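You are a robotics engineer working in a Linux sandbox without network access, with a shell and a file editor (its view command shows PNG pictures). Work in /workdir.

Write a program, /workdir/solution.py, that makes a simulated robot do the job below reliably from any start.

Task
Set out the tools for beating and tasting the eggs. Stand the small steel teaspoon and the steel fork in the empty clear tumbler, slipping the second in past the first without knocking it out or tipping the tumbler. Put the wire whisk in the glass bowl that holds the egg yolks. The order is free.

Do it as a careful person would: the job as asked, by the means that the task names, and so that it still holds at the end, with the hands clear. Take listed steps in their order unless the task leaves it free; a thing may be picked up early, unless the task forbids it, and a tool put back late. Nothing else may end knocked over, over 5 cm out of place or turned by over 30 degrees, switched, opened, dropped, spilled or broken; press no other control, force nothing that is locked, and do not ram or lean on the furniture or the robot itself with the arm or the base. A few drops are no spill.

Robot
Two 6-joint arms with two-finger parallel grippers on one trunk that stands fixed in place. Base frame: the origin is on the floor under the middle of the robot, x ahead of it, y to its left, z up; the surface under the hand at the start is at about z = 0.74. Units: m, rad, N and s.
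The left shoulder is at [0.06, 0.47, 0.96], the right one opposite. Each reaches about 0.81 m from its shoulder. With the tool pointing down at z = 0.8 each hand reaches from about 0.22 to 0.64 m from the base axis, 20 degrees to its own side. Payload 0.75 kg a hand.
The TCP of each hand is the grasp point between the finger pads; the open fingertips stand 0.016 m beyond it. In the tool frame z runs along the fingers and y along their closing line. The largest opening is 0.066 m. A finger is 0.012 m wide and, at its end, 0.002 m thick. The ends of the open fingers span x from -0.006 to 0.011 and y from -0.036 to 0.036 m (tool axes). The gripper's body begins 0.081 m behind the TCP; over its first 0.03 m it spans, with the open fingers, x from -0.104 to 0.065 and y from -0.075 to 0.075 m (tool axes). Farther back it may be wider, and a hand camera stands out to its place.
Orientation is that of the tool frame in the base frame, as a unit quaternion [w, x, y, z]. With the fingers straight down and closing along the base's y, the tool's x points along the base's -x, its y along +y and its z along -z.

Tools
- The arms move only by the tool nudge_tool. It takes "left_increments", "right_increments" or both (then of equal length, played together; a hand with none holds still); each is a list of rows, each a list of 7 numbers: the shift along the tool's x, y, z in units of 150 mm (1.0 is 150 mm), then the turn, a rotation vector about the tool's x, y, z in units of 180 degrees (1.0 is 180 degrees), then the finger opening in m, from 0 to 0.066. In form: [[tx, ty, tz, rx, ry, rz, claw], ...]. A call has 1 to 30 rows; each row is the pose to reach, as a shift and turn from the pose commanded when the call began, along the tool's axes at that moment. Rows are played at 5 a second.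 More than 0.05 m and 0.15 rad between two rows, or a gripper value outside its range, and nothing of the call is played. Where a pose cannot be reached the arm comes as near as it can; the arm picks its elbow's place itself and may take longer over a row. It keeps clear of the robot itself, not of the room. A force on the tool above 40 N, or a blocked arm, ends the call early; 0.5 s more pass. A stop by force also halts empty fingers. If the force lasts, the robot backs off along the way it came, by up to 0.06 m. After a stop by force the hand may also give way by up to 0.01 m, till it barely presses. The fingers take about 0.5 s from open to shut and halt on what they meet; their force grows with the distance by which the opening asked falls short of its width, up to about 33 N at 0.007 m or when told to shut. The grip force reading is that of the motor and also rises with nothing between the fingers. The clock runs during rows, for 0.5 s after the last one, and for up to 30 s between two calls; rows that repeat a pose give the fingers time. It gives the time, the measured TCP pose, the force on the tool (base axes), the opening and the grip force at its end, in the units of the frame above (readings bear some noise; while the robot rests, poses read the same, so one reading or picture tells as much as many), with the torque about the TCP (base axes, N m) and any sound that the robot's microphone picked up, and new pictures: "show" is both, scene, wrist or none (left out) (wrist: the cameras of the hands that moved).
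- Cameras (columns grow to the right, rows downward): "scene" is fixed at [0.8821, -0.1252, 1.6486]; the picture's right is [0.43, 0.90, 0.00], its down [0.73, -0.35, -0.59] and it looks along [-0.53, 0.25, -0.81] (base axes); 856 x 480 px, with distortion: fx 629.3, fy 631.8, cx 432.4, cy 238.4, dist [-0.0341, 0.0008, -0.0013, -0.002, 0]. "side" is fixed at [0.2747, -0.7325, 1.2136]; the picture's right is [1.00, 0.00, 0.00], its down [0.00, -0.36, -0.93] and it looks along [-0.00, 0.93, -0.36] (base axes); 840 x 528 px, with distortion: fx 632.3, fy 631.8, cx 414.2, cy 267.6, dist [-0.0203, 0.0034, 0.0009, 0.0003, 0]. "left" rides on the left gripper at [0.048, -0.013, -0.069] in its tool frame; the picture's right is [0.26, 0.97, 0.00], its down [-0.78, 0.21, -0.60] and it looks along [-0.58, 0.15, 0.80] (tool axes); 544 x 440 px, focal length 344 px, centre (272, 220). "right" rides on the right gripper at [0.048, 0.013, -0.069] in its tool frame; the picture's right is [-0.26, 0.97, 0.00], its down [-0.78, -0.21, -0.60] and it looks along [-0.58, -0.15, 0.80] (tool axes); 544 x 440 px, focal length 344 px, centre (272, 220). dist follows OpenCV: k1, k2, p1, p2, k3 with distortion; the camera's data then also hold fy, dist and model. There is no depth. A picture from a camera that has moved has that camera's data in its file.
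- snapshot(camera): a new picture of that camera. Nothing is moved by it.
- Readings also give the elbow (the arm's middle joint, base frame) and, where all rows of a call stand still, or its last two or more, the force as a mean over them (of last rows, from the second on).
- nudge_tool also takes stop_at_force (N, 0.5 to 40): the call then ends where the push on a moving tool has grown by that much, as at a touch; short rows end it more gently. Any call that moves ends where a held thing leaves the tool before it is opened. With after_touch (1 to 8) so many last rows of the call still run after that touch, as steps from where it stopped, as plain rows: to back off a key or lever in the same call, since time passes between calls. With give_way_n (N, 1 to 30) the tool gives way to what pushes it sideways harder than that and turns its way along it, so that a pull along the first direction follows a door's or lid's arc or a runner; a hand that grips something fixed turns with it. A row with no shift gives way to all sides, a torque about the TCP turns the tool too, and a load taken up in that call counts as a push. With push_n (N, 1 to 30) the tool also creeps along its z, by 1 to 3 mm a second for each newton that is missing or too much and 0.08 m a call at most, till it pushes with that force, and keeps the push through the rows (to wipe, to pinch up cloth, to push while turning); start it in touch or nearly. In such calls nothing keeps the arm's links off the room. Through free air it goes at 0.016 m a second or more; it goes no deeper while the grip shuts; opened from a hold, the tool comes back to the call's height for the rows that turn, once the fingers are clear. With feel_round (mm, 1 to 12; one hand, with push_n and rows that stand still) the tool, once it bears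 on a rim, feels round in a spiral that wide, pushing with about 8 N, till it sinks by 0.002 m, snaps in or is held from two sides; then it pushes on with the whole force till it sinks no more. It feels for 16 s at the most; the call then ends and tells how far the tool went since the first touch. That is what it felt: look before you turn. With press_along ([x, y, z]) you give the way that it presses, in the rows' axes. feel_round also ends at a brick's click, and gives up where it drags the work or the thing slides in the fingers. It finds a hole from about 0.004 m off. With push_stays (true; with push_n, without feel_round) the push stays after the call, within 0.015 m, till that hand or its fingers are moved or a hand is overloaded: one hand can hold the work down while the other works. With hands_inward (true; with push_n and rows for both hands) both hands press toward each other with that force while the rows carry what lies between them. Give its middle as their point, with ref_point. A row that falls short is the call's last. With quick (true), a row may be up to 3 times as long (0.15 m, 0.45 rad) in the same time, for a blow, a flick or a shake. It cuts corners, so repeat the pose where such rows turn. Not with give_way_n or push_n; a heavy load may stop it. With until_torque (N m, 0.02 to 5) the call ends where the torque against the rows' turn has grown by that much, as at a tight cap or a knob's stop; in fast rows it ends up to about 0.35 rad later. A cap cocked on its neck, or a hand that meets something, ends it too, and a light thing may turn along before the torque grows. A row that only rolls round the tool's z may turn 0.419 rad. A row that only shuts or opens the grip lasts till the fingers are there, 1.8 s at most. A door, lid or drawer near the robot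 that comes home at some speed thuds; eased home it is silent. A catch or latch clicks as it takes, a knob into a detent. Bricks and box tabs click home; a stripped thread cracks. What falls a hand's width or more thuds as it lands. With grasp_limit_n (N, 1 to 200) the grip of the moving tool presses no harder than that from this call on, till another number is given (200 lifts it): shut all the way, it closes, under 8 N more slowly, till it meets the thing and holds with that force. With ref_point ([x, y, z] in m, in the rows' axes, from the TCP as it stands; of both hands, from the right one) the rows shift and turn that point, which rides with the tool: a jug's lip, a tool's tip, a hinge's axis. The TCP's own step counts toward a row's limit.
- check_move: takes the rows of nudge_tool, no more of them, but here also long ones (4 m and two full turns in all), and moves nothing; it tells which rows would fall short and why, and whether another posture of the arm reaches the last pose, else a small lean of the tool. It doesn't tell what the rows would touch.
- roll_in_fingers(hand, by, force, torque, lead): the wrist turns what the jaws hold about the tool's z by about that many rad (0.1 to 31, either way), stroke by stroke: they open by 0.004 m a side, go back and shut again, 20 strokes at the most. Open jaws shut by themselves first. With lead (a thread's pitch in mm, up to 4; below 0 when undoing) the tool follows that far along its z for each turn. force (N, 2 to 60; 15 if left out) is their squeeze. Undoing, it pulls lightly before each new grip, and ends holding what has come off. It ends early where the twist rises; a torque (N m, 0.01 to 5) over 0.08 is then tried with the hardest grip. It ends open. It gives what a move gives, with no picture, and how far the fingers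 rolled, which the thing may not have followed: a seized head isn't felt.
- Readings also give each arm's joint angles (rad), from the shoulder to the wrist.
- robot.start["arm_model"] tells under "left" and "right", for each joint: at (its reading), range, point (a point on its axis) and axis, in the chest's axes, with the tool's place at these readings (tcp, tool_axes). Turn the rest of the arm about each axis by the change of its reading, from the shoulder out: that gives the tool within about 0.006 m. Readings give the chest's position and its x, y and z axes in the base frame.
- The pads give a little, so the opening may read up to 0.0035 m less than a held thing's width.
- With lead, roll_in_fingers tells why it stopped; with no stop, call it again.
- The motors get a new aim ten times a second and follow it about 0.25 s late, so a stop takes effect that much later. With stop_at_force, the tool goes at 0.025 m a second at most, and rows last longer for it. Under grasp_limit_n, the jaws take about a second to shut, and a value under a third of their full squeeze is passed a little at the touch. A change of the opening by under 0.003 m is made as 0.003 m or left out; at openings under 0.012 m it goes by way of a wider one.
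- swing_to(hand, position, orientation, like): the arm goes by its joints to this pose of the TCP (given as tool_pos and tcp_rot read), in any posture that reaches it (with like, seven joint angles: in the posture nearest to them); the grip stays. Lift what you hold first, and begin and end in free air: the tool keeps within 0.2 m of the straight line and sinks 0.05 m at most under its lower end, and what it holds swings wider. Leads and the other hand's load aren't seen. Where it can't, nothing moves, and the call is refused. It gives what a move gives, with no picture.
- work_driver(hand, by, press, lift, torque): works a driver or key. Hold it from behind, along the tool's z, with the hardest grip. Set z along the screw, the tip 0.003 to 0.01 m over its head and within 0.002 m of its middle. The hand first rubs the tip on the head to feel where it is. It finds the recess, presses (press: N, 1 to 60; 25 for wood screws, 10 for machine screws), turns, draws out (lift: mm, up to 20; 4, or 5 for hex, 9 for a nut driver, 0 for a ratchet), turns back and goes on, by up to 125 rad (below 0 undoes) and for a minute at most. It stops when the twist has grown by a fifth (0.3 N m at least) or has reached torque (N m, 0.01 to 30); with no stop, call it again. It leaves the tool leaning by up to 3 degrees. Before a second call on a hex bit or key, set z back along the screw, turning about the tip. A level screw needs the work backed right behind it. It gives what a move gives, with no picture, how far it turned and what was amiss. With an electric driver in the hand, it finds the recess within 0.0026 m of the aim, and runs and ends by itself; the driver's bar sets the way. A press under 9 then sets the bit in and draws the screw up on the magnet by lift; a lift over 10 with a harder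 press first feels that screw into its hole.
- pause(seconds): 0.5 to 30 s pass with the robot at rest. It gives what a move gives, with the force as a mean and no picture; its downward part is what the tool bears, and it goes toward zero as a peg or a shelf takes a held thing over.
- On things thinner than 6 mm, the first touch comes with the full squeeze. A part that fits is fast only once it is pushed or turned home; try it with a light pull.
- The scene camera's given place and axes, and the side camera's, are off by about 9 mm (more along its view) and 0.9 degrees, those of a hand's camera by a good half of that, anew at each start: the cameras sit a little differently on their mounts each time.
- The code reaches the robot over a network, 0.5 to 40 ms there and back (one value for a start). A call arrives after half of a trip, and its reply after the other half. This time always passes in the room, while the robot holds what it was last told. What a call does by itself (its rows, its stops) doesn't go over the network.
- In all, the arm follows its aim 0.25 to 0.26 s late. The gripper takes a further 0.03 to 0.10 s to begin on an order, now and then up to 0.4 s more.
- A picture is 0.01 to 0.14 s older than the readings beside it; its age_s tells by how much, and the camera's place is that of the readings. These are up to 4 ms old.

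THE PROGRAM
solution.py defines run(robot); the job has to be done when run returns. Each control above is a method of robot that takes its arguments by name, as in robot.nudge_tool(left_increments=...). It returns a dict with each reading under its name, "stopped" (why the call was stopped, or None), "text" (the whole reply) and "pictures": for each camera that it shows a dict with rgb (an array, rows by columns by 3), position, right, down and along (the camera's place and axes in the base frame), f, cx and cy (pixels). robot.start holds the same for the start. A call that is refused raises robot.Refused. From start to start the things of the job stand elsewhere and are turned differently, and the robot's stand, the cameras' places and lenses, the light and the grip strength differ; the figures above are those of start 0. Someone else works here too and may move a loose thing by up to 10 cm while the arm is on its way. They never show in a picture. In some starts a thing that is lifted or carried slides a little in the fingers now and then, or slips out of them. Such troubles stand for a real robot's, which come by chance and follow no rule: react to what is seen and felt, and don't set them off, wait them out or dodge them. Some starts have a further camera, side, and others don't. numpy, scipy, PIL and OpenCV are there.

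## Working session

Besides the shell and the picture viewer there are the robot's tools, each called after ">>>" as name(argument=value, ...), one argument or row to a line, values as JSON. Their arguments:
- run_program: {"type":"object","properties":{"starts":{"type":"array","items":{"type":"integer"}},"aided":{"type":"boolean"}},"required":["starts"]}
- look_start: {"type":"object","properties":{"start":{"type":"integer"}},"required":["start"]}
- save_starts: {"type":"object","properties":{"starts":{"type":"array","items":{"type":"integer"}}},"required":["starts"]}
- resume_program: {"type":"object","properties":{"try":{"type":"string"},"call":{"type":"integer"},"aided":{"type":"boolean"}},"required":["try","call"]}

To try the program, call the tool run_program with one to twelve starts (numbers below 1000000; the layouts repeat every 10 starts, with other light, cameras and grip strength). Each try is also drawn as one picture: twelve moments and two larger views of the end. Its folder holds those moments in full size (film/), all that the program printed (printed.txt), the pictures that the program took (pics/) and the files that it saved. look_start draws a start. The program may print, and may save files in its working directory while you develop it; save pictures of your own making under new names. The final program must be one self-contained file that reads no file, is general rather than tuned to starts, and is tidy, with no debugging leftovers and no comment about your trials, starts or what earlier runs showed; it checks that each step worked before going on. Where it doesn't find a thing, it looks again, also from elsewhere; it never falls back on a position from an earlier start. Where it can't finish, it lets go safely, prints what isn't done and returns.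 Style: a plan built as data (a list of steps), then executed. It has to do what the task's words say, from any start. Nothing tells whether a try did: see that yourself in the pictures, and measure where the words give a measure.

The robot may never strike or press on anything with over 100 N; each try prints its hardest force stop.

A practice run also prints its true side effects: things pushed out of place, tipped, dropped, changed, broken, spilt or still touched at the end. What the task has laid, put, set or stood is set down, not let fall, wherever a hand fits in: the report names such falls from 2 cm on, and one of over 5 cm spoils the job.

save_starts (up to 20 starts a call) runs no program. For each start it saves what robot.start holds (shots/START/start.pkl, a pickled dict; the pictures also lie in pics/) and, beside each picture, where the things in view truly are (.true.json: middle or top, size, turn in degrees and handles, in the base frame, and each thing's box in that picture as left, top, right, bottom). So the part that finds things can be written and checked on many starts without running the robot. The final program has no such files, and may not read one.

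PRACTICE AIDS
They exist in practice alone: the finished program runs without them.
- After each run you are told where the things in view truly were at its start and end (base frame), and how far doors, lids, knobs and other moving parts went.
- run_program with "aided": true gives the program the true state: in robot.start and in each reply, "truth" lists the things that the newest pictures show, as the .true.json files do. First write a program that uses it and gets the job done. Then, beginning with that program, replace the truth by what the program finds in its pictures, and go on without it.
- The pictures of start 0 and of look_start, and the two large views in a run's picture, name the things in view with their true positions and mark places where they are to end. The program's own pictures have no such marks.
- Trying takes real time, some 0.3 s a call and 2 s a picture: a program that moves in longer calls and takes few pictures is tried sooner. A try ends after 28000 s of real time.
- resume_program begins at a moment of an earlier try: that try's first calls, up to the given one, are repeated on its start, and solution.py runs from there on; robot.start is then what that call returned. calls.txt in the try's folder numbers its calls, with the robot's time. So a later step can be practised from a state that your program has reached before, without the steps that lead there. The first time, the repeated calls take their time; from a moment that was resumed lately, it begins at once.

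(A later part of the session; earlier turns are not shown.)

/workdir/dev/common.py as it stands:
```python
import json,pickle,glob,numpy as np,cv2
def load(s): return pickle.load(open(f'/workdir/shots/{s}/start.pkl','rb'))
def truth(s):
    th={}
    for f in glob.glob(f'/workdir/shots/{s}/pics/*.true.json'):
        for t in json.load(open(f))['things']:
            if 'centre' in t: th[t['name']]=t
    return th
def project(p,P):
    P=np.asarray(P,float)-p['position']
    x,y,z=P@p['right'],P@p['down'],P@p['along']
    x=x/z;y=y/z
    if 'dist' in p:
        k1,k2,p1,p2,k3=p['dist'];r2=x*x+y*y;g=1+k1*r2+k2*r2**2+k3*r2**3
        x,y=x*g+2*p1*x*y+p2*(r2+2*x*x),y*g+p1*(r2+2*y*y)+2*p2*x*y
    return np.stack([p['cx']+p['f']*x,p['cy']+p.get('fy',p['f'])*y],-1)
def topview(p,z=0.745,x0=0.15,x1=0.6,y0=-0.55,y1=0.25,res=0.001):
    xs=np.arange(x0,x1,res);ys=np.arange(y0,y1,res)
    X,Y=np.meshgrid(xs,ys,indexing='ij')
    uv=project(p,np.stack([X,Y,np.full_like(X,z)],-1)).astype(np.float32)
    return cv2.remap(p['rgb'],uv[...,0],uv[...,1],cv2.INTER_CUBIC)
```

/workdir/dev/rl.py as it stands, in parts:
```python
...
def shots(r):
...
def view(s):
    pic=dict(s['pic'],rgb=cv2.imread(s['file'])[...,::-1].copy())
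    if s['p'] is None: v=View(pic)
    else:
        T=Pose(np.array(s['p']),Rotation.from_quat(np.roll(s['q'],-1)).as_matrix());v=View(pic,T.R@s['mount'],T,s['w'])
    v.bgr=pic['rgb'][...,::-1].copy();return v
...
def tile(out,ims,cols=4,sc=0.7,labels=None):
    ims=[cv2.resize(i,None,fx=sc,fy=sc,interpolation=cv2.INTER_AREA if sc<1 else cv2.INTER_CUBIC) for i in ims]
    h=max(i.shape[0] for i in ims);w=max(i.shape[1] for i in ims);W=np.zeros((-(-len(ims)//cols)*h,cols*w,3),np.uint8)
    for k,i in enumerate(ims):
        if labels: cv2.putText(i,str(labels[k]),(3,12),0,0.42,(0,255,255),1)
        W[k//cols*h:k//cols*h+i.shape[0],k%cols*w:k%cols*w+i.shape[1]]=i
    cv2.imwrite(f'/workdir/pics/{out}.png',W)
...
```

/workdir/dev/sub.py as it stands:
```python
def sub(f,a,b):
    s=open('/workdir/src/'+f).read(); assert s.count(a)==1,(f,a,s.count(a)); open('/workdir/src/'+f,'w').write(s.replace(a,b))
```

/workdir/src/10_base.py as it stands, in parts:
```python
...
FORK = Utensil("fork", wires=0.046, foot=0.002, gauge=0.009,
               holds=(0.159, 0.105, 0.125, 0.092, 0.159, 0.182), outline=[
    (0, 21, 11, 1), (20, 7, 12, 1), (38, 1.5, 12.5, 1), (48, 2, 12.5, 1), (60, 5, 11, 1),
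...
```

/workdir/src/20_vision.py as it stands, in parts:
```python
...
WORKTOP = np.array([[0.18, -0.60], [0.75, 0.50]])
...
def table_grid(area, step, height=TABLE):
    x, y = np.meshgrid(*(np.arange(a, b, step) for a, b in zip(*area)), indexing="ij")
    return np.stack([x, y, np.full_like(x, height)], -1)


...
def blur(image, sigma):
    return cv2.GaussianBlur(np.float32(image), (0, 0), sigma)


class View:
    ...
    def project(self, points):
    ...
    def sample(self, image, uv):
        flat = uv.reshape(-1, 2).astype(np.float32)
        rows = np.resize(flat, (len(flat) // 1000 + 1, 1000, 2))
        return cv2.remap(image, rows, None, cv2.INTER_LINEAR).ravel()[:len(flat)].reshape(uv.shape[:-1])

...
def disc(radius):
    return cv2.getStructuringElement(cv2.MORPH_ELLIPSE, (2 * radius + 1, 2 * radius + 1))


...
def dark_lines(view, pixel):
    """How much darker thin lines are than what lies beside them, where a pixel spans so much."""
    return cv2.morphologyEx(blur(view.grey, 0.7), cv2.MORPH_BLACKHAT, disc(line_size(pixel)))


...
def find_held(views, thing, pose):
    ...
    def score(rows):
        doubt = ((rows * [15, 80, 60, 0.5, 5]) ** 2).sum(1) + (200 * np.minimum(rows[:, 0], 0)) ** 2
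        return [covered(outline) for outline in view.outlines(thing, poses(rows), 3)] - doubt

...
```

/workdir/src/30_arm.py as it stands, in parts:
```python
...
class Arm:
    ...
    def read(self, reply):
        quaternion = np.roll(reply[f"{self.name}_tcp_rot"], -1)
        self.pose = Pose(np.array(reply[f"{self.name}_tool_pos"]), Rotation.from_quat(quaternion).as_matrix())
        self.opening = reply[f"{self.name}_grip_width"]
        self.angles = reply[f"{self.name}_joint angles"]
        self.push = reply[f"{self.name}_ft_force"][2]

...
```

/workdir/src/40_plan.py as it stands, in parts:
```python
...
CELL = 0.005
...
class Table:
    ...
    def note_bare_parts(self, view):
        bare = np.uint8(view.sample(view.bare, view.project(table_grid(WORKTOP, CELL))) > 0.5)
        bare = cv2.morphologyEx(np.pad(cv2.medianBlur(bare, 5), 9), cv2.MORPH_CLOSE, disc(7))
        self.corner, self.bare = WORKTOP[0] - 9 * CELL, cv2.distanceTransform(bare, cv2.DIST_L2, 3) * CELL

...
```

```bash
cd /workdir && cat src/50_job.py
```

```text
# ---------------------------------------------------------------- doing it

PARKING = np.array([0.30, 0.52, 1.08])
CROSSWISE = turn(2, np.pi / 2)
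# Places that cover the table between them, in the order in which they are looked at.
LOOKOUTS = [Pose(np.array([x, y, TABLE]), CROSSWISE) for x, y in [
    (0.36, -0.04), (0.35, -0.26), (0.36, 0.12), (0.30, -0.42), (0.46, -0.16),
    (0.29, -0.10), (0.46, -0.38), (0.50, 0.26), (0.32, 0.30), (0.54, 0.04)]]
# The match that leaves no doubt, and the one that will do in a look aimed at the thing.
SURE = {TEASPOON: 0.88, FORK: 0.88, WHISK: 0.8, TUMBLER: 0.85, BOWL: 0.7}
LIKELY = {TEASPOON: 0.76, FORK: 0.78, WHISK: 0.7, TUMBLER: 0.8, BOWL: 0.57}
SEEN_LEANING = {TEASPOON: 0.58, FORK: 0.66, WHISK: 0.69}


class Job:
    def __init__(self, robot):
        self.robot = robot
        self.arms = [Arm(robot, name) for name in ("right", "left")]
        self.table = Table(self.arms)
        self.load = self.entry = self.rim = None
        self.sought, self.missing = set(UTENSILS + VESSELS), set()

    def done(self, thing):
        return thing in self.table.placed and thing not in self.sought | self.missing

    def loose(self):
        return [thing for thing in UTENSILS if not self.done(thing)]

    # -------- getting about

    def travel(self, arm, goal):
        arm.play(self.table.route(arm, goal, self.load))

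    def parked(self, arm):
        return apart(arm.aim.p, PARKING * [1, arm.side, 1]) < 0.05

    def park(self, arm):
        if not self.parked(arm):
            self.travel(arm, Pose(PARKING * [1, arm.side, 1], fingers_down(0.0)))

    def take_turn(self, arm, goal):
        """Move the other arm out of the way, then this one to the goal with its hand open."""
        for other in self.arms:
            if other is not arm:
                self.park(other)
        arm.claw = OPEN
        self.travel(arm, goal)

    # -------- finding things

    def found(self, thing):
        self.sought.discard(thing)
        self.missing.discard(thing)

    def look_into(self, view, vessel, rim):
        """Strike off the utensils that a hand's picture shows in the vessel."""
        table = self.table
        for thing in table.inside(vessel):
            score, pose = find_leaning(view, thing, vessel, rim, bearing(table.poses[thing].R[:, 0]))
            if score >= SEEN_LEANING[thing]:
                table.poses[thing] = pose + (table.poses[vessel].p - rim)
                self.found(thing)
                view.hide(thing, pose, 0.003)

    def lying_in(self, view, area):
        for thing in filter(self.done, UTENSILS):
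            view.hide(thing, self.table.poses[thing], 0.025)
        return identify(view, self.loose(), area) if self.loose() else {}

    def study(self, view, target=None):
        """What a picture shows, as {thing: (score, pose)}; a vessel's contents count only where it is the target."""
        seen = {}
        for vessel in VESSELS:
            rim, score = find_vessel(view, vessel, WORKTOP)
            if score > 0.55:
                seen[vessel] = score, Pose(rim, CROSSWISE)
                if target and apart(target.p, rim) < 0.15:
                    self.look_into(view, vessel, rim)
        return seen | self.lying_in(view, WORKTOP)

    def from_afar(self):
        """The fixed camera's view, and what it shows, each thing at its proper height."""
        view = View(self.robot.snapshot(camera="scene")["pictures"]["scene"], self.table.offset)
        return view, {thing: (score, Pose(view.at_height(pose.p, TABLE + thing.height), pose.R))
                      for thing, (score, pose) in self.study(view).items()}

    def adopt(self, afar):
        """Map what the fixed camera shows beyond doubt, or where it is known to be.

        It takes a nearer look to make out the whisk's wires, or what stands in a vessel.
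        """
        table = self.table
        for thing, (score, pose) in afar.items():
            if thing not in (WHISK, *table.placed) and (score >= SURE[thing] or table.agrees(thing, pose)):
                table.note(thing, pose)
                table.mapped.add(thing)
                self.found(thing)

    def look_at(self, target):
        """Study the place with the hand that gets at it best; each find is placed by the nearest mapped thing."""
        table = self.table
        options = [(*table.vantage(arm, target), arm) for arm in self.arms]
        merit, vantage, arm = max(options, key=lambda option: option[0] - 0.2 * self.parked(option[2]))
        if merit < 0:
            return {}
        self.take_turn(arm, vantage)
        seen = self.study(arm.look(), target)
        marks = [(pose.p, table.poses[thing].p - pose.p) for thing, (_, pose) in seen.items()
                 if thing in table.mapped and table.agrees(thing, pose, 0.08)]
        for thing, (score, pose) in seen.items():
            error = min([(0.2, np.zeros(3))] + [(apart(mark, pose.p), error) for mark, error in marks],
                        key=lambda pair: pair[0])[1]
            seen[thing] = score, pose + error
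        return seen

    def search(self, hints):
        """Look with the hands at the hints, then at doubtful finds, then all over, till nothing is sought."""
        queue = [(2, *hint) for hint in hints] + [(0, None, lookout) for lookout in LOOKOUTS]
        tried = []
        while queue and self.sought and len(tried) < 20:
            _, wanted, target = queue.pop(np.argmax([urgency for urgency, _, _ in queue]))
            if wanted and (wanted not in self.sought or any(
                    thing is wanted and apart(place, target.p) < 0.03 for thing, place in tried)):
                continue
            tried.append((wanted, target.p))
            for thing, (score, pose) in self.look_at(target).items():
                aimed_at = thing is wanted and apart(pose.p, target.p) < 0.08
                if score < (LIKELY if aimed_at else SURE)[thing]:
                    queue.append((score - LIKELY[thing] + 0.03, thing, pose))
                elif thing in self.sought:
                    if thing in self.table.placed or not self.table.agrees(thing, pose):
                        self.table.note(thing, pose)
                    self.found(thing)
        self.missing |= self.sought
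        self.sought = set()

    def survey(self):
        """Bring the map up to date, from afar where that will do."""
        for arm in self.arms:
            self.park(arm)
        view, afar = self.from_afar()
        self.table.note_bare_parts(view)
        self.table.mapped = set()
        self.adopt(afar)
        self.search([(thing, pose) for thing, (_, pose) in afar.items()] + list(self.table.poses.items()))
        self.adopt(afar)

    # -------- steps

    def follow(self, arm, thing, pose):
        score, pose = refit(arm.look(), thing, pose)
        if score < 0.6:
            raise Trouble(f"the {thing.name} is no longer there")
        return pose

    def check_load(self):
        if not self.load.holds():
            raise Trouble(f"the {self.load.thing.name} is not in the {self.load.arm.name} hand")

    def let_go(self):
        self.check_load()
        self.load.arm.set_fingers(self.load.opening)
        self.load = None

    def pick(self, grip):
        """Take the utensil off the table, looking at it again at each height."""
        arm, thing, table = grip.arm, grip.thing, self.table
        self.take_turn(arm, grip.above(table.poses[thing], *APPROACH[0]))
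        found = self.lying_in(arm.look(), around(table.poses[thing].p, 0.17))
        if thing not in found:
            raise Trouble(f"the {thing.name} is no longer there")
        pose = found[thing][1]
        table.align(thing, pose)
        if table.grip_merit(grip, table.poses[thing]) < -0.1 - table.whim:
            raise Trouble(f"the {thing.name} does not lie as expected")
        if apart(arm.aim.p, grip.above(pose, *APPROACH[0]).p) > 0.03:
            self.travel(arm, grip.above(table.poses[thing], *APPROACH[0]))
        if table.merit(arm, grip.above(pose, *APPROACH[1]), OPEN, [thing]) < 0.8:
            arm.set_fingers(grip.opening)
        for stage in APPROACH[1:]:
            arm.come_down(grip.above(pose, *stage))
            pose = self.follow(arm, thing, pose)
            arm.claw = grip.opening
        goal = grip.above(pose, *APPROACH[-1])
        for _ in range(3):
            if apart(arm.pose.p, goal.p) > 0.003:
                arm.steer(goal + UP * (arm.pose.p[2] - goal.p[2]))
        arm.touch_down(TABLE + grip.tool().p[2], 0.016)
        pose = self.follow(arm, thing, pose)
        if abs((pose.inverse() @ arm.pose).place(UP[None] * FINGERTIP)[0, 1]) > 0.009:
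            raise Trouble(f"the {thing.name} is not between the fingers")
        self.load = grip.held_at(pose)
        arm.set_fingers(0.0, grip.sink)
        self.check_load()
        arm.lift(0.07)
        self.check_load()

    def set_down(self, pose):
        grip, arm = self.load, self.load.arm
        tool = pose @ grip.tool()
        self.travel(arm, arm.raised(tool, 0.06))
        self.check_load()
        self.table.note(grip.thing, pose)
        self.table.mapped.add(grip.thing)
        arm.come_down(tool + UP * 0.018)
        arm.touch_down(tool.p[2], 0.035)
        self.let_go()
        arm.lift(0.08)

    def sight(self, grip, vessel):
        """Settle the way in, seeing the vessel from where the hand will work so that the arm's errors cancel."""
        arm, table = grip.arm, self.table
        expected, self.entry = table.best_entry(grip, vessel)
        goal = backed_off(arm, (self.entry.rest + table.poses[vessel].p) @ grip.shut().tool(), vessel)
        self.take_turn(arm, arm.raised(goal, 0.04))
        arm.steer(goal)
        view = arm.look()
        self.rim, score = find_vessel(view, vessel, around(table.poses[vessel].p, 0.08))
        if score < 0.6 or (vessel is BOWL and not shows_yolks(view, self.rim)):
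            raise Trouble(f"the {vessel.name} is no longer there")
        table.align(vessel, Pose(self.rim, CROSSWISE))
        self.look_into(view, vessel, self.rim)
        if table.entry_merit(grip, vessel, self.entry) < min(expected - 0.2, 0.3):
            raise Trouble(f"the way into the {vessel.name} is not as expected")

    def tool_at(self, depth):
        return (self.entry.at(depth) + self.rim) @ self.load.tool()

    def check_vessel(self, vessel, views, least):
        """The vessel's rim, made sure of again while the hand holds something over it."""
        if vessel is TUMBLER:
            rim, score = rim_past_fingers(views, self.rim)
            moved = score < least
        else:
            rim, (score, pose) = self.rim, self.from_afar()[1].get(vessel, (0, None))
            moved = vessel in self.table.mapped and score >= SURE[vessel] and not self.table.agrees(vessel, pose, 0.025)
        if moved:
            raise Trouble(f"the {vessel.name} is no longer there")
        return rim

    def bring(self, vessel):
        """Carry the utensil over the vessel's mouth and line it up as it now sits in the fingers."""
        arm, thing, table = self.load.arm, self.load.thing, self.table
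        table.placed[thing], table.poses[thing] = vessel, self.entry.rest + table.poses[vessel].p
        self.travel(arm, arm.raised(self.tool_at(0), 0.045))
        views = [arm.look()]
        arm.steer(self.tool_at(0))
        views.append(arm.look())
        self.check_load()
        self.rim = self.check_vessel(vessel, views, 0.6)
        if vessel is TUMBLER:
            self.load = self.load.held_at(find_held(views, thing, arm.pose @ self.load.tool().inverse()))
        if table.entry_merit(self.load, vessel, self.entry) < -0.5:
            raise Trouble(f"the {thing.name} sits badly in the fingers")
        for _ in range(2):
            if apart(arm.pose.p, self.tool_at(0).p) > 0.004:
                arm.steer(self.tool_at(0))

    def lower(self, vessel):
        """Ease the utensil down to the vessel's floor; if that fails, draw it straight out again."""
        arm, thing = self.load.arm, self.load.thing
        try:
            before, free_lag = arm.look(), 0.011
            for depth in (0.2, 0.4, 0.6, 0.75, 0.9, 1):
                arm.steer(self.tool_at(depth), 0.008)
                self.check_load()
                if arm.lag() > free_lag + 0.005:
                    arm.stop_pressing()
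                    break
                free_lag = max(arm.lag(), 0.006)
                if depth == 0.4:
                    self.check_vessel(vessel, [before, arm.look()], 0.45)
            if arm.pose.p[2] > self.tool_at(1).p[2] + 0.02:
                raise Trouble(f"something holds the {thing.name} up")
        except Trouble:
            arm.line(arm.aim + UP * (self.tool_at(0).p[2] + 0.03 - arm.aim.p[2]), 0.012)
            raise

    def release(self, vessel):
        """Let go, back off and see that the vessel holds all that it should."""
        arm, table = self.load.arm, self.table
        self.let_go()
        self.sought |= set(table.inside(vessel))
        arm.steer(backed_off(arm, arm.pose, vessel))
        arm.set_fingers(OPEN)
        view = arm.look()
        rim, score = find_vessel(view, vessel, around(self.rim, 0.04))
        if score > 0.55:
            self.look_into(view, vessel, rim)
        if self.sought:
            raise Trouble(f"it is not clear what the {vessel.name} holds")

    # -------- planning and mending

    def plan(self, thing, vessel):
        """The steps that bring the utensil into the vessel, by way of a handier spot if need be."""
        table = self.table
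        if self.missing & {thing, vessel}:
            raise Trouble(f"the {thing.name} or the {vessel.name} is nowhere to be seen")
        steps = []
        merit, grip = table.direct(thing, vessel, table.poses[thing])
        if merit < 0.45:
            better, carrying, spot = table.stopover(thing, vessel, table.carrying_grips(thing))
            if better > merit + 0.12 or merit < 0.1:
                steps = [(self.pick, carrying), (self.set_down, spot)]
                merit, grip = table.direct(thing, vessel, spot)
                merit = min(merit, better)
        if merit < 0.1 - table.whim:
            raise Trouble(f"no hand gets at the {thing.name}")
        return steps + [(self.sight, grip, vessel), (self.pick, grip), (self.bring, vessel),
                        (self.lower, vessel), (self.release, vessel)]

    def note_loss(self):
        """What has slipped out of the hand lies about there, unless it was over its vessel."""
        grip, self.load = self.load, None
        pose = grip.arm.pose @ grip.tool().inverse()
        if apart(pose.p, self.table.poses[dict(GOALS)[grip.thing]].p) > 0.12:
            self.table.note(grip.thing, lying(np.r_[pose.p, bearing(pose.R[:, 0])]))
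        grip.arm.set_fingers(grip.opening)

    def free_hands(self):
        """Lift both hands off the table, and lay down what one of them still holds."""
        if self.load and not self.load.holds():
            self.note_loss()
        for arm in self.arms:
            if arm.pose.p[2] < TABLE + 0.06:
                arm.lift(0.09)
            if arm.adrift:
                arm.fix_aim()
        if self.load:
            thing = self.load.thing
            self.adopt(self.from_afar()[1])
            self.set_down(self.table.stopover(thing, dict(GOALS)[thing], [(1.0, self.load)])[2])

    def attempt(self, thing, vessel):
        self.free_hands()
        self.sought |= self.missing & {thing, vessel}
        self.survey()
        if not self.done(thing):
            for step, *arguments in self.plan(thing, vessel):
                step(*arguments)

    def finish(self):
        for _ in range(3):
            with suppress(Trouble, self.robot.Refused):
                self.free_hands()
                for arm in self.arms:
                    self.park(arm)
                return


GOALS = [(TEASPOON, TUMBLER), (FORK, TUMBLER), (WHISK, BOWL)]
ATTEMPTS = 10


def run(robot):
    job, failures = Job(robot), Counter()
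    while todo := [goal for goal in GOALS if not job.done(goal[0]) and failures[goal] < ATTEMPTS]:
        goal = min(todo, key=lambda goal: failures[goal] // 5)
        job.table.whim = min(0.1 * failures[goal], 0.4)
        try:
            job.attempt(*goal)
        except (Trouble, robot.Refused) as trouble:
            print(f"{goal[0].name}: {trouble}")
            failures[goal] += 1
            job.sought |= set(goal)
    job.finish()
    for thing, vessel in GOALS:
        if not job.done(thing):
            print(f"Not done: the {thing.name} was not seen in the {vessel.name}.")
```

```bash
cd /workdir && cat src/90_debug.py; cat dev/sub.py dev/rl.py dev/s3.py dev/tr.sh; ls dev runs
```

```text
# ======== DEV ONLY ========
import pickle, time, traceback
np.set_printoptions(precision=3, suppress=True, linewidth=200)
DBG = dict(n=0, t=0.0, truth={}, shots=[], stack=[], job=None, calls=[], log=[])


def _f(x):
    if isinstance(x, Pose):
        if x.p.ndim > 1: return "poses"
        return f"<{x.p} yaw{np.degrees(bearing(x.R[:, 0])):.0f} sl{np.degrees(np.arcsin(x.R[2, 0])):.0f}>"
    if isinstance(x, (Utensil, Vessel, Arm)): return x.name
    if isinstance(x, Grip): return f"G({x.arm.name} {x.thing.name} s={x.along:.3f} a={np.degrees(x.pitch):.0f} r={np.degrees(x.roll):.0f} k={np.degrees(x.skew):.0f})"
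    if isinstance(x, Entry): return f"E(az{np.degrees(bearing(x.rest.R[:, 0])):.0f})"
    if isinstance(x, View): return "V"
    if isinstance(x, set): return '{' + ','.join(_f(v) for v in x) + '}'
    if isinstance(x, dict): return "{" + ", ".join(f"{_f(k)}:{_f(v)}" for k, v in x.items()) + "}"
    if isinstance(x, (list, tuple)): return "(" + ", ".join(_f(v) for v in x[:4]) + ")"
    if isinstance(x, (float, np.floating)): return f"{x:.3f}"
    if isinstance(x, np.ndarray): return str(x.ravel()[:6])
    return str(x)[:60]


def _say(s):
    DBG['log'].append(f"[{DBG['n']} {DBG['t']:.0f}s] " + " " * len(DBG['stack']) + s)


_print = print
def print(*a):
    _say("PRINT " + " ".join(map(str, a))); _print(f"[{DBG['n']}]", " ".join(map(str, a))[:130])


def _trace(owner, name, enter=False):
    fn = owner[name] if isinstance(owner, dict) else getattr(owner, name, None)
    if fn is None: return
    def wrapper(*a, **k):
        args = ", ".join(_f(v) for v in a if not isinstance(v, (Job, Table, View)))
        if enter:
            _say(f"{name}({args})"); DBG['stack'].append(name)
        t0 = time.process_time()
        try:
            r = fn(*a, **k)
        finally:
            if enter: DBG['stack'].pop()
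        if not enter: _say(f"{name}({args[:70]}) -> {_f(r)} [{time.process_time() - t0:.1f}s]")
        elif r is not None: _say(f"{name} -> {_f(r)}")
        return r
    if isinstance(owner, dict): owner[name] = wrapper
    else: setattr(owner, name, wrapper)


class _Robot:
    def __init__(s, robot):
        s._r = robot; s.start = robot.start; s.Refused = robot.Refused; s._note(robot.start, None)
    def _note(s, r, what):
        DBG['t'] = r.get('time', DBG['t'])
        t = r.get('truth')
        if isinstance(t, dict): t = t.get('things', t)
        for x in t or []:
            if 'centre' in x and x['name'] in ('teaspoon', 'fork', 'whisk', 'tumbler', 'glass bowl'):
                old = DBG['truth'].get(x['name'])
                if old is None or np.linalg.norm(np.subtract(old['centre'], x['centre'])) > 0.0025 or abs(old.get('tilt', 0) - x.get('tilt', 0)) > 2:
                    _say(f"   TRUE {x['name']} {x['centre']} yaw {x.get('yaw')} tilt {x.get('tilt')}")
                    DBG['truth'][x['name']] = x
        DBG['calls'].append(dict(n=DBG['n'], stack=list(DBG['stack']), **{k: v for k, v in r.items() if k not in ('pictures', 'truth', 'text', 'arm_model')}))
        if any(w in r.get('text', '') for w in ('sound', 'heard', 'thud', 'microphone')):
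            _say("   SOUND " + " | ".join(l for l in r['text'].splitlines() if any(w in l for w in ('sound', 'heard', 'thud', 'microphone')))[:200])
        job = DBG['job']
        for cam, pic in (r.get('pictures') or {}).items():
            arm = {a.name: a for a in job.arms}.get(cam) if job else None
            load = job.load if job else None
            DBG['shots'].append(dict(n=DBG['n'], cam=cam, pic={k: v for k, v in pic.items() if k != 'rgb'}, stack=list(DBG['stack']),
                p=r.get(f'{cam}_tool_pos'), q=r.get(f'{cam}_tcp_rot'), w=r.get(f'{cam}_grip_width'), mount=arm.mount if arm else None,
                load=load and (load.arm.name, load.thing.name, load.along, load.pitch), truth=dict(DBG['truth']),
                rim=job and job.rim, offset=job and job.table.offset, poses=job and {k.name: (v.p, v.R) for k, v in job.table.poses.items()}))
    def __getattr__(s, name):
        fn = getattr(s._r, name)
        def call(**k):
            r = fn(**k); DBG['n'] += 1; s._note(r, name)
            if r.get('stopped'): _say(f"   STOPPED {r['stopped']}")
            if 'out of reach' in r.get('text', ''): _say('   SHORT ' + [l for l in r['text'].splitlines() if 'out of reach' in l][0][:200])
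            return r
        return call


def _arm_trace(name):
    fn = getattr(Arm, name)
    def wrapper(self, *a, **k):
        r = fn(self, *a, **k)
        extra = f" err {(self.pose.p - a[0].p) * 1000} {np.degrees(self.pose.angle_to(a[0])):.1f}deg" if name == 'steer' else f" {_f(a)}"
        _say(f"{self.name}.{name} p={self.pose.p} lag={((self.pose.p - self.aim.p) * 1000).round()} w={self.opening} F={DBG['calls'][-1].get(self.name + '_ft_force')}{extra}")
        return r
    setattr(Arm, name, wrapper)


for _n in ('steer', 'touch_down', 'set_fingers', 'fix_aim'): _arm_trace(_n)
for _n in ('identify', 'refit', 'find_vessel', 'shows_yolks', 'rim_past_fingers', 'find_leaning'):
    if _n in globals(): _trace(globals(), _n)
_trace(View, 'mount_error'); _trace(Grip, 'held_at')
for _n in ('direct', 'stopover'): _trace(Table, _n)
_al = Table.align
def _align(self, thing, pose):
    r = _al(self, thing, pose); _say(f"align {thing.name} {r} offset {(self.offset * 1000).round()}"); return r
Table.align = _align
_be = Table.best_entry
def _best_entry(self, grip, vessel):
    r = _be(self, grip, vessel)
    if DBG['stack'][-1:] == ['sight']: _say(f"best_entry -> {_f(r)}")
    return r
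Table.best_entry = _best_entry
for _n in ('survey', 'look_at', 'pick', 'set_down', 'sight', 'bring', 'lower', 'release', 'attempt', 'travel'): _trace(Job, _n, True)
_init = Job.__init__
def _job_init(self, robot):
    _init(self, robot); DBG['job'] = self
Job.__init__ = _job_init
_run = run
def run(robot):
    try:
        _run(_Robot(robot))
    except Exception:
        _print(traceback.format_exc()[-900:])
    finally:
        pickle.dump(dict(shots=DBG['shots'], calls=DBG['calls']), open('data.pkl', 'wb'))
        open('trace.txt', 'w').write("\n".join(DBG['log']) + "\n")
        _print(f"END calls={DBG['n']} t={DBG['t']:.0f} cpu={time.process_time():.0f}")
def sub(f,a,b):
    s=open('/workdir/src/'+f).read(); assert s.count(a)==1,(f,a,s.count(a)); open('/workdir/src/'+f,'w').write(s.replace(a,b))
import sys,time,pickle,types,glob,os;sys.path.insert(0,'/workdir/dev')
exec(''.join(open('/workdir/src/'+f).read() for f in('10_base.py','20_vision.py','30_arm.py','40_plan.py')))
np.set_printoptions(precision=3,suppress=True,linewidth=170)
TH={t.name:t for t in(TEASPOON,FORK,WHISK)}
def rundir(r): return glob.glob(f'/workdir/runs/{r}*')[0]
def shots(r):
    d=rundir(r);S=pickle.load(open(d+'/data.pkl','rb'))['shots']
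    for cam in('left','right','scene','side'):
        F=sorted(glob.glob(f'{d}/pics/*_{cam}.png'),key=lambda f:int(os.path.basename(f).split('_')[0]));C=[s for s in S if s['cam']==cam]
        if len(F)!=len(C): print('mismatch',d,cam,len(F),len(C))
        for s,f in zip(C,F): s['file']=f;s['run']=os.path.basename(d)
        M=[s['mount'] for s in C if s['mount'] is not None]
        for s in C:
            if s['mount'] is None: s['mount']=M[-1] if M else np.zeros(3)
    return S
def shot(r,n,cam=None): return min((s for s in shots(r) if cam is None or s['cam']==cam),key=lambda s:abs(s['n']-n-0.1))
def view(s):
    pic=dict(s['pic'],rgb=cv2.imread(s['file'])[...,::-1].copy())
    if s['p'] is None: v=View(pic)
    else:
        T=Pose(np.array(s['p']),Rotation.from_quat(np.roll(s['q'],-1)).as_matrix());v=View(pic,T.R@s['mount'],T,s['w'])
    v.bgr=pic['rgb'][...,::-1].copy();return v
def draw(v,thing,pose,col=(0,255,0),im=None):
    im=v.bgr if im is None else im
    m,st,h=sections(v,thing,Pose(pose.p[None],pose.R[None]))
    for k in(-1,1):
        for u in (m+k*h[...,None]*st)[0,:SECTIONS]: cv2.circle(im,tuple(np.round(u).astype(int)),1,col,-1)
    return im
def ring(v,rim,r,col=(255,0,255)):
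    for u in v.project(rim+CIRCLE*r): cv2.circle(v.bgr,tuple(np.round(u).astype(int)),1,col,-1)
def tile(out,ims,cols=4,sc=0.7,labels=None):
    ims=[cv2.resize(i,None,fx=sc,fy=sc,interpolation=cv2.INTER_AREA if sc<1 else cv2.INTER_CUBIC) for i in ims]
    h=max(i.shape[0] for i in ims);w=max(i.shape[1] for i in ims);W=np.zeros((-(-len(ims)//cols)*h,cols*w,3),np.uint8)
    for k,i in enumerate(ims):
        if labels: cv2.putText(i,str(labels[k]),(3,12),0,0.42,(0,255,255),1)
        W[k//cols*h:k//cols*h+i.shape[0],k%cols*w:k%cols*w+i.shape[1]]=i
    cv2.imwrite(f'/workdir/pics/{out}.png',W)
def true_lying(s,name):
    t=s['truth'][name];return lying(np.r_[t['centre'][:2],TABLE,rad(t['yaw'])])
exec(open('/workdir/dev/rl.py').read())
ims=[];L=[]
for r in sys.argv[1:]:
    s=[s for s in shots(r) if s['cam']=='scene' and s['stack']][0];v=view(s);T=Table([]);T.note_bare_parts(v)
    G=table_grid(WORKTOP,0.003);uv=v.project(G);im=cv2.remap(v.bgr,np.float32(uv),None,cv2.INTER_LINEAR)
    im=np.uint8(np.clip(im*(190/np.percentile(im,90)),0,255))
    c,_=cv2.findContours(np.uint8(T.room(G)>0.003),cv2.RETR_LIST,cv2.CHAIN_APPROX_NONE);cv2.drawContours(im,c,-1,(0,0,255),1)
    ims.append(im);L.append(r[9:])
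tile('m1',ims,4,1.0,L)
#!/bin/sh
# tr.sh run lo hi [grep -v pattern]
awk -v lo=$2 -v hi=$3 '{n=substr($1,2)+0; if(n>=lo&&n<=hi) print}' /workdir/runs/$1*/trace.txt | grep -v -E "${4:-mount_error}" | sed -e 's/ \+/ /g' -e 's/\[ /[/g' -e 's/ \]/]/g' -e 's/\[0.18 -0.6 0.75 0.5\]/ALL/' | cut -c1-200
dev:
a1.py
a2.py
a3.py
a4.py
a5.py
a6.py
a7.py
a8.py
a9.py
an.py
ba.py
common.py
e1.py
e2.py
e2lib.py
e3.py
e4.py
e5.py
e5r.py
e5v.py
e6.py
e7.py
f1.py
fake.py
h1.py
h2.py
h3.py
lib0.py
mont.py
rl.py
runs.txt
s1.py
s2.py
s3.py
src_v1
sub.py
t1.py
t2.py
t3.py
t4.py
t5.py
t6.py
tr.sh
v1.py
v2.py
v3.py
v4.py
v5.py
v6.py
v7.py
vis0.py
w1.py
w2.py
w3.py
w4.py
w5.py
w6.py
x1.py
x2.py
y1.py
y2.py

runs:
002_start0
003_start0
004_start0
004_start1
004_start6
004_start8
005_start3
006_start3
007_start3
008_start8
009_start8
010_start8
011_start0
012_start0
013_start1
013_start2
013_start3
013_start4
013_start5
014_start5
015_start5
016_start5
017_start2
017_start3
017_start5
018_start4
018_start6
018_start7
018_start8
018_start9
019_start0
019_start1
019_start4
019_start7
019_start8
019_start9
020_start20
020_start22
020_start23
020_start25
020_start26
020_start27
021_start31
021_start32
021_start34
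021_start35
021_start36
021_start37
022_start36
023_start36
```

```bash
cd /workdir && export OMP_NUM_THREADS=1 && rm -f pics/m1.png && python3 dev/s3.py 020_start20 020_start22 020_start23 020_start25 020_start26 020_start27 021_start31 021_start32 021_start34 021_start35 021_start36 021_start37 && echo ok
```

```text
ok
```

View /workdir/pics/m1.png

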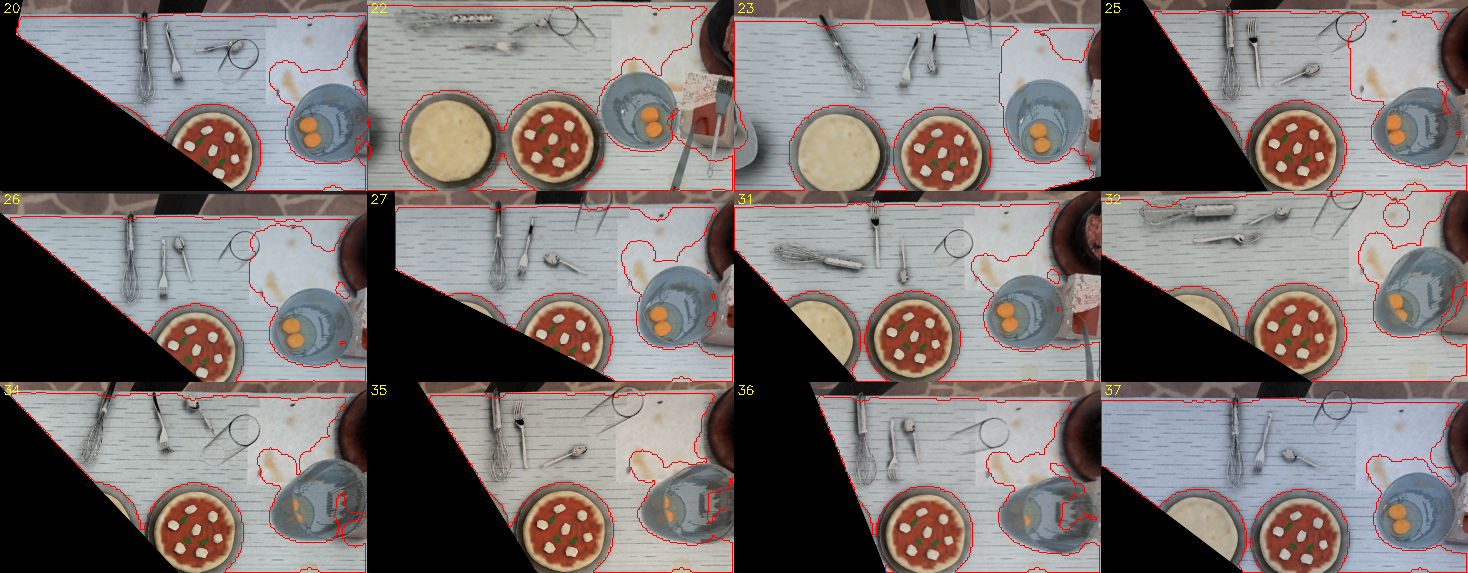

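```bash
cd /workdir && export OMP_NUM_THREADS=1 && cat > dev/s4.py <<'EOF'
exec(open('/workdir/dev/rl.py').read())
ims=[];L=[]
for r in sys.argv[1:]:
    s=[s for s in shots(r) if s['cam']=='scene' and s['stack']][0];v=view(s)
    G=table_grid(WORKTOP,CELL);uv=v.project(G)
    bare=v.sample(v.bare,uv)>0.5
    g=blur(v.grey,1.0)
    line=cv2.morphologyEx(g,cv2.MORPH_BLACKHAT,disc(3))
    line=np.minimum(line,0.12)**2
    grain=np.sqrt(blur(v.sample(blur(line,2),uv),2.5))
    ref=np.median(grain[bare])
    q=grain/ref
    im=cv2.applyColorMap(np.uint8(np.clip(q*128,0,255)),cv2.COLORMAP_JET)*bare[...,None]
    ims.append(cv2.resize(np.uint8(im),None,fx=5/3,fy=5/3,interpolation=cv2.INTER_NEAREST));L.append(r[9:]+' %.3f'%ref)
tile('m1',ims,4,1.0,L)
EOF
rm -f pics/m1.png && python3 dev/s4.py 020_start20 020_start22 020_start23 020_start25 020_start26 020_start27 021_start31 021_start32 021_start34 021_start35 021_start36 021_start37 && echo ok
```

```text
ok
```

View /workdir/pics/m1.png

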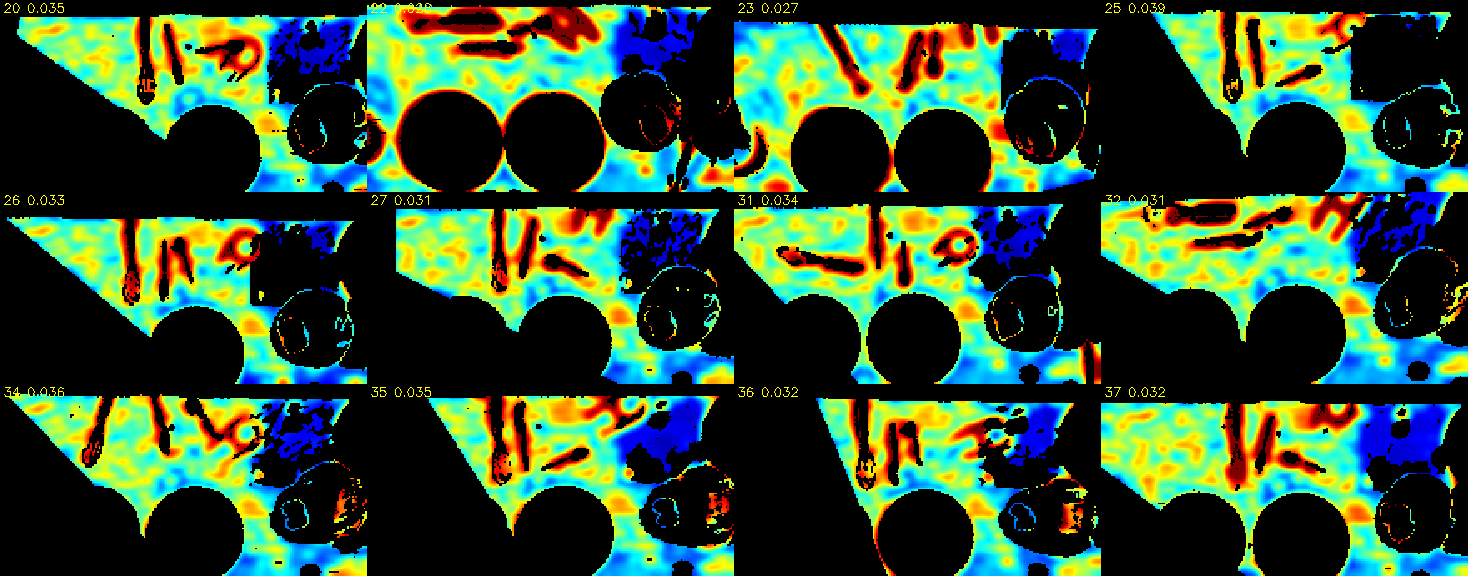

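```bash
cd /workdir && export OMP_NUM_THREADS=1 && cat > /tmp/p.py <<'EOF'
exec(open('/workdir/dev/sub.py').read())
sub('40_plan.py','''        bare = np.uint8(view.sample(view.bare, view.project(table_grid(WORKTOP, CELL))) > 0.5)
        bare = cv2.morphologyEx(np.pad(cv2.medianBlur(bare, 5), 9), cv2.MORPH_CLOSE, disc(7))
''','''        """Map the bare table top. Paper of much the same colour is told by its lack of grain."""
        uv = view.project(table_grid(WORKTOP, CELL))
        bare = view.sample(view.bare, uv) > 0.5
        grain = blur(view.sample(blur(np.minimum(dark_lines(view, 0.0013), 0.12) ** 2, 2), uv), 2.5)
        paper = cv2.dilate(np.uint8(bare & (grain < 0.12 * np.median(grain[bare]))), disc(4))
        bare = cv2.morphologyEx(np.pad(cv2.medianBlur(np.uint8(bare > paper), 5), 9), cv2.MORPH_CLOSE, disc(7))
''')
sub('20_vision.py','''        doubt = ((rows * [15, 80, 60, 0.5, 5]) ** 2).sum(1) + (200 * np.minimum(rows[:, 0], 0)) ** 2
''','''        doubt = ((rows * [15, 80, 60, 1.5, 5]) ** 2 + (np.minimum(rows, 0) * [200, 0, 0, 8, 0]) ** 2).sum(1)
''')
EOF
python3 /tmp/p.py; rm -f pics/m1.png && python3 dev/s3.py 020_start20 020_start22 020_start23 020_start25 020_start26 020_start27 021_start31 021_start32 021_start34 021_start35 021_start36 021_start37 && echo ok
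```

```text
ok
```

View /workdir/pics/m1.png

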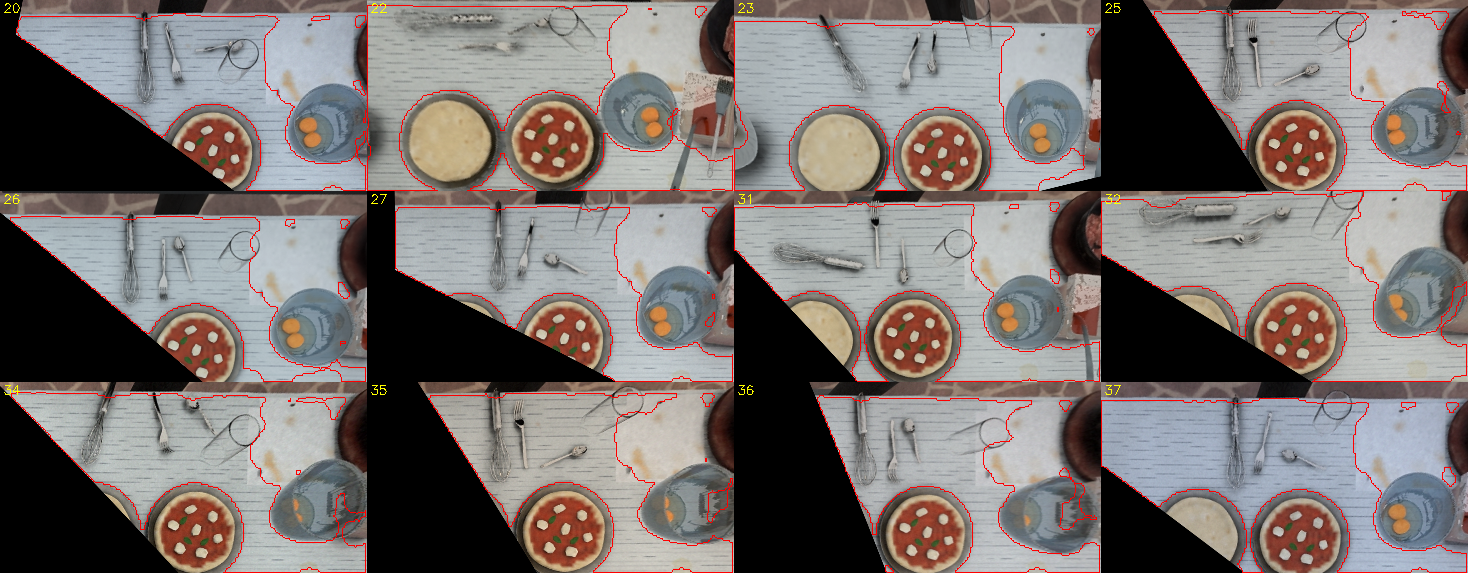

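```bash
cd /workdir && export OMP_NUM_THREADS=1 && cat dev/w1.py; python3 dev/w1.py 2>&1 | tail -60; cat dev/t5.py | head -60
```

```text
import re,glob,sys
for name in('fork','teaspoon'):
  out=[]
  for f in sorted(glob.glob('runs/0[12]*_start*/trace.txt')):
    if f[5:8]<sys.argv[1]: continue
    L=open(f).read().split('\n')
    for i,l in enumerate(L):
        m=re.search(r'held_at\(G\((\w)\w+ '+name+r' s=(0.1[1-9]\d) .*-> G\(\w+ \w+ s=(\S+) a=(\S+)',l)
        if m and 'refit' in L[i-1] and m.group(2) in('0.159','0.113','0.150','0.149','0.110'):
            T='\n'.join(L[i:i+8]);w=re.search(r'set_fingers.* w=(\S+).*?\n.*?TRUE '+name+r'.*tilt (\d+)',T,re.S)
            if w: out.append((float(w.group(1))*1000,m.group(3)[2:],m.group(4),w.group(2)))
  print(name,'; '.join(f"{o[0]:.1f} s{o[1]} a{o[2]} t{o[3]}" for o in sorted(out)))
Traceback (most recent call last):
  File "/workdir/dev/w1.py", line 5, in <module>
    if f[5:8]<sys.argv[1]: continue
              ~~~~~~~~^^^
IndexError: list index out of range
import sys,time,pickle,types;sys.path.insert(0,'dev')
from common import load,truth
exec(''.join(open('src/'+f).read() for f in('10_base.py','20_vision.py','30_arm.py','40_plan.py')))
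np.set_printoptions(precision=3,suppress=True,linewidth=170)
G=lambda g:f"{g.arm.name} s={g.along} a={np.degrees(g.pitch):.0f} r={np.degrees(g.roll):.0f} k={np.degrees(g.skew):.0f}"
def table(s):
    st=load(s);th=truth(s);rb=types.SimpleNamespace(start=st);T=Table([Arm(rb,'right'),Arm(rb,'left')])
    v=View(st['pictures']['scene']);r,_=find_bowl(v,WORKTOP);v.eye+=np.r_[th['glass bowl']['centre'][:2]-v.at_height(r,0.825)[:2],0]
    T.note_bare_parts(v)
    T.note(TUMBLER,lying(np.r_[th['tumbler']['centre'],0]));T.note(BOWL,lying(np.r_[th['glass bowl']['centre'],0]))
    for U in UTENSILS: T.note(U,lying(np.r_[th[U.name]['centre'][:2],0.74,rad(th[U.name]['yaw'])]))
    return T
def plan(T,U,V):
    try:
        m,g=T.direct(U,V,T.poses[U]);line=f'direct {m:.2f} '
        if m<0.45:
            m2,g2,sp=T.stopover(U,V,T.carrying_grips(U))
            if m2>m:
                m,g=T.direct(U,V,sp);line+=f'-> relay {m2:.2f} {G(g2)} to {sp.p[:2]} {np.degrees(bearing(sp.R[:,0])):.0f} direct {m:.2f} ';m=min(m,m2)
        P=sp if 'relay' in line else T.poses[U];tl=P@g.tool();line+=f'[ease {g.arm.ease(tl):.2f} gap {1000*T.gap(*g.arm.balls(tl,g.opening),[U]):.0f}] '
        e=T.best_entry(g,V)[1];az=bearing(e.rest.R[:,0])+(np.pi if V is TUMBLER else 0)
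        return m,az,line+G(g)+f' az {np.degrees(wrap(az)):.0f} em {T.entry_merit(g,V,e):.2f}'
    except Trouble as t: return -9,0,str(t)
def put(T,U,V,az):
    T.placed[U]=V
    if V is TUMBLER: R=turn(2,az+np.pi)@turn(1,rad(57));T.poses[U]=Pose(T.poses[V].p-UP*0.08-heading(az)*0.022-R@U.point(0.0),R)
    else: R=turn(2,az)@turn(1,rad(20));T.poses[U]=Pose(T.poses[V].p-UP*0.04+heading(az)*0.05-R@U.point(0.045),R)
GO=((TEASPOON,TUMBLER),(FORK,TUMBLER),(WHISK,BOWL))
if __name__=='__main__':
  mode=sys.argv[1];rng=np.random.default_rng(1)
  for s in map(int,sys.argv[2:]):
    T=table(s)
    for U,V in {'rev':(GO[1],GO[0]),'wf':(GO[2],GO[0],GO[1])}.get(mode,GO):
        if mode=='move':
            keep=T.poses[U];ms=[]
            while len(ms)<8:
                p=Pose(keep.p+heading(rng.uniform(0,7))*rng.uniform(0.04,0.1),keep.R);c,r=body_of(U,p)
                if T.gap(c+[1,0,0]*np.array([0]),r,[U])<0.008 or T.room(c[3:-3]).min()<0.005: continue
                T.poses[U]=p;m,_,l=plan(T,U,V);ms.append(round(m,2))
                if m<0.1: print('    ',s,U.name,p.p[:2],round(np.degrees(bearing(p.R[:,0]))),l[:100])
            T.poses[U]=keep;print(s,U.name,sorted(map(float,ms)),flush=True)
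        m,az,l=plan(T,U,V)
        if mode!='move': print(s,U.name[:5],f'{m:.2f}',l,flush=True)
        put(T,U,V,az)
```

```bash
cd /workdir && export OMP_NUM_THREADS=1 && python3 dev/w1.py 016; python3 dev/t5.py n 0 1 2 3 4 5 6 7 8 9 | grep fork | cut -c1-170; sed -i 's/holds=(0.159, 0.105, 0.125, 0.092, 0.159, 0.182)/holds=(0.15, 0.105, 0.125, 0.092, 0.15, 0.182)/' src/10_base.py; echo; python3 dev/t5.py n 0 1 2 3 4 5 6 7 8 9 | grep fork | cut -c1-170
```

```text
fork 9.4 s157 a12 t0; 9.5 s157 a3 t71; 9.5 s157 a3 t75; 9.5 s158 a11 t78; 9.5 s158 a3 t74; 9.5 s159 a12 t73; 9.5 s159 a2 t70; 9.5 s159 a2 t72; 9.5 s160 a12 t71; 9.6 s154 a3 t70; 9.6 s157 a12 t73; 9.6 s158 a11 t72; 9.6 s158 a14 t71; 9.6 s160 a-10 t73; 9.6 s160 a12 t71; 9.6 s162 a2 t73; 9.7 s158 a3 t72; 9.7 s158 a5 t72; 9.7 s161 a3 t73; 9.7 s162 a13 t79; 9.8 s150 a0 t175; 9.8 s158 a2 t108; 9.8 s159 a2 t70; 9.8 s164 a11 t74; 9.8 s164 a3 t72; 9.9 s152 a3 t71; 9.9 s155 a3 t71; 9.9 s160 a1 t0; 9.9 s160 a3 t78; 9.9 s161 a1 t69; 9.9 s161 a12 t71; 9.9 s164 a2 t71; 10.0 s156 a11 t83; 10.0 s158 a-0 t112; 10.1 s163 a-0 t76; 10.1 s164 a1 t0; 10.1 s166 a3 t111; 10.5 s163 a22 t110; 10.5 s167 a14 t112; 10.5 s167 a30 t112; 10.6 s154 a13 t132; 10.9 s167 a22 t116
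teaspoon 1.3 s112 a4 t18; 1.3 s114 a3 t0; 1.9 s114 a9 t95; 7.0 s109 a9 t76; 7.0 s110 a38 t71; 7.0 s113 a2 t74; 7.1 s113 a33 t80; 7.2 s113 a19 t73; 7.3 s110 a35 t71; 7.3 s112 a22 t73; 7.3 s113 a12 t71; 7.3 s113 a20 t13; 7.4 s111 a2 t73; 7.4 s111 a22 t72; 7.4 s120 a23 t74; 7.5 s108 a30 t5; 7.5 s110 a16 t68; 7.5 s111 a12 t75; 7.5 s111 a34 t77; 7.5 s114 a9 t75; 7.6 s111 a31 t73; 7.6 s112 a15 t71; 7.6 s112 a34 t72; 7.6 s117 a30 t100; 7.7 s110 a13 t72; 7.7 s111 a26 t73; 7.7 s116 a31 t70; 7.8 s114 a10 t73; 8.0 s116 a11 t73; 8.1 s108 a11 t76; 8.1 s117 a4 t75
0 fork 0.84 direct 0.84 [ease 1.00 gap 25] right s=0.159 a=2 r=0 k=0 az 100 em 0.84
1 fork 0.88 direct 0.88 [ease 1.00 gap 26] right s=0.159 a=2 r=0 k=0 az 100 em 0.88
2 fork 0.88 direct 0.88 [ease 1.00 gap 24] right s=0.159 a=2 r=0 k=0 az 100 em 0.88
3 fork 0.94 direct 0.37 -> relay 0.94 right s=0.105 a=12 r=0 k=0 to [ 0.355 -0.075] -45 direct 0.94 [ease 1.00 gap 40] left s=0.159 a=22 r=0 k=0 az 10 em 1.00
4 fork 0.92 direct 0.20 -> relay 0.92 right s=0.105 a=12 r=0 k=0 to [ 0.355 -0.15 ] 15 direct 0.92 [ease 1.00 gap 46] right s=0.159 a=2 r=0 k=0 az 80 em 0.92
5 fork 0.87 direct 0.87 [ease 1.00 gap 25] right s=0.159 a=2 r=0 k=0 az 110 em 0.87
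6 fork 0.88 direct 0.88 [ease 1.00 gap 52] right s=0.159 a=12 r=0 k=0 az 100 em 0.88
7 fork 0.88 direct 0.88 [ease 1.00 gap 47] right s=0.159 a=2 r=0 k=0 az 100 em 0.88
8 fork 0.84 direct 0.84 [ease 1.00 gap 63] right s=0.159 a=2 r=0 k=0 az 100 em 0.84
9 fork 0.93 direct -0.18 -> relay 0.93 right s=0.105 a=12 r=12 k=0 to [ 0.33  -0.125] -60 direct 0.93 [ease 1.00 gap 36] left s=0.159 a=12 r=0 k=0 az -70 em 0.93

0 fork 0.84 direct 0.84 [ease 1.00 gap 27] right s=0.15 a=2 r=0 k=0 az 100 em 0.84
1 fork 0.88 direct 0.88 [ease 1.00 gap 28] right s=0.15 a=12 r=0 k=0 az 100 em 0.88
2 fork 0.88 direct 0.88 [ease 1.00 gap 24] right s=0.15 a=12 r=0 k=0 az 100 em 0.88
3 fork 0.68 direct 0.68 [ease 0.96 gap 41] left s=0.15 a=12 r=0 k=-10 az -170 em 0.80
4 fork 0.53 direct 0.53 [ease 1.00 gap 18] right s=0.15 a=2 r=0 k=0 az 80 em 0.92
5 fork 0.68 direct 0.68 [ease 1.00 gap 26] right s=0.15 a=2 r=0 k=0 az 130 em 0.68
6 fork 0.88 direct 0.88 [ease 1.00 gap 53] right s=0.15 a=12 r=0 k=0 az 100 em 0.88
7 fork 0.88 direct 0.88 [ease 1.00 gap 48] right s=0.15 a=2 r=0 k=0 az 100 em 0.88
8 fork 0.84 direct 0.84 [ease 1.00 gap 67] right s=0.15 a=12 r=0 k=0 az 100 em 0.84
9 fork 0.93 direct 0.01 -> relay 0.93 right s=0.105 a=12 r=12 k=0 to [ 0.33 -0.1 ] -75 direct 0.93 [ease 1.00 gap 24] left s=0.15 a=12 r=0 k=0 az -70 em 0.93
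```

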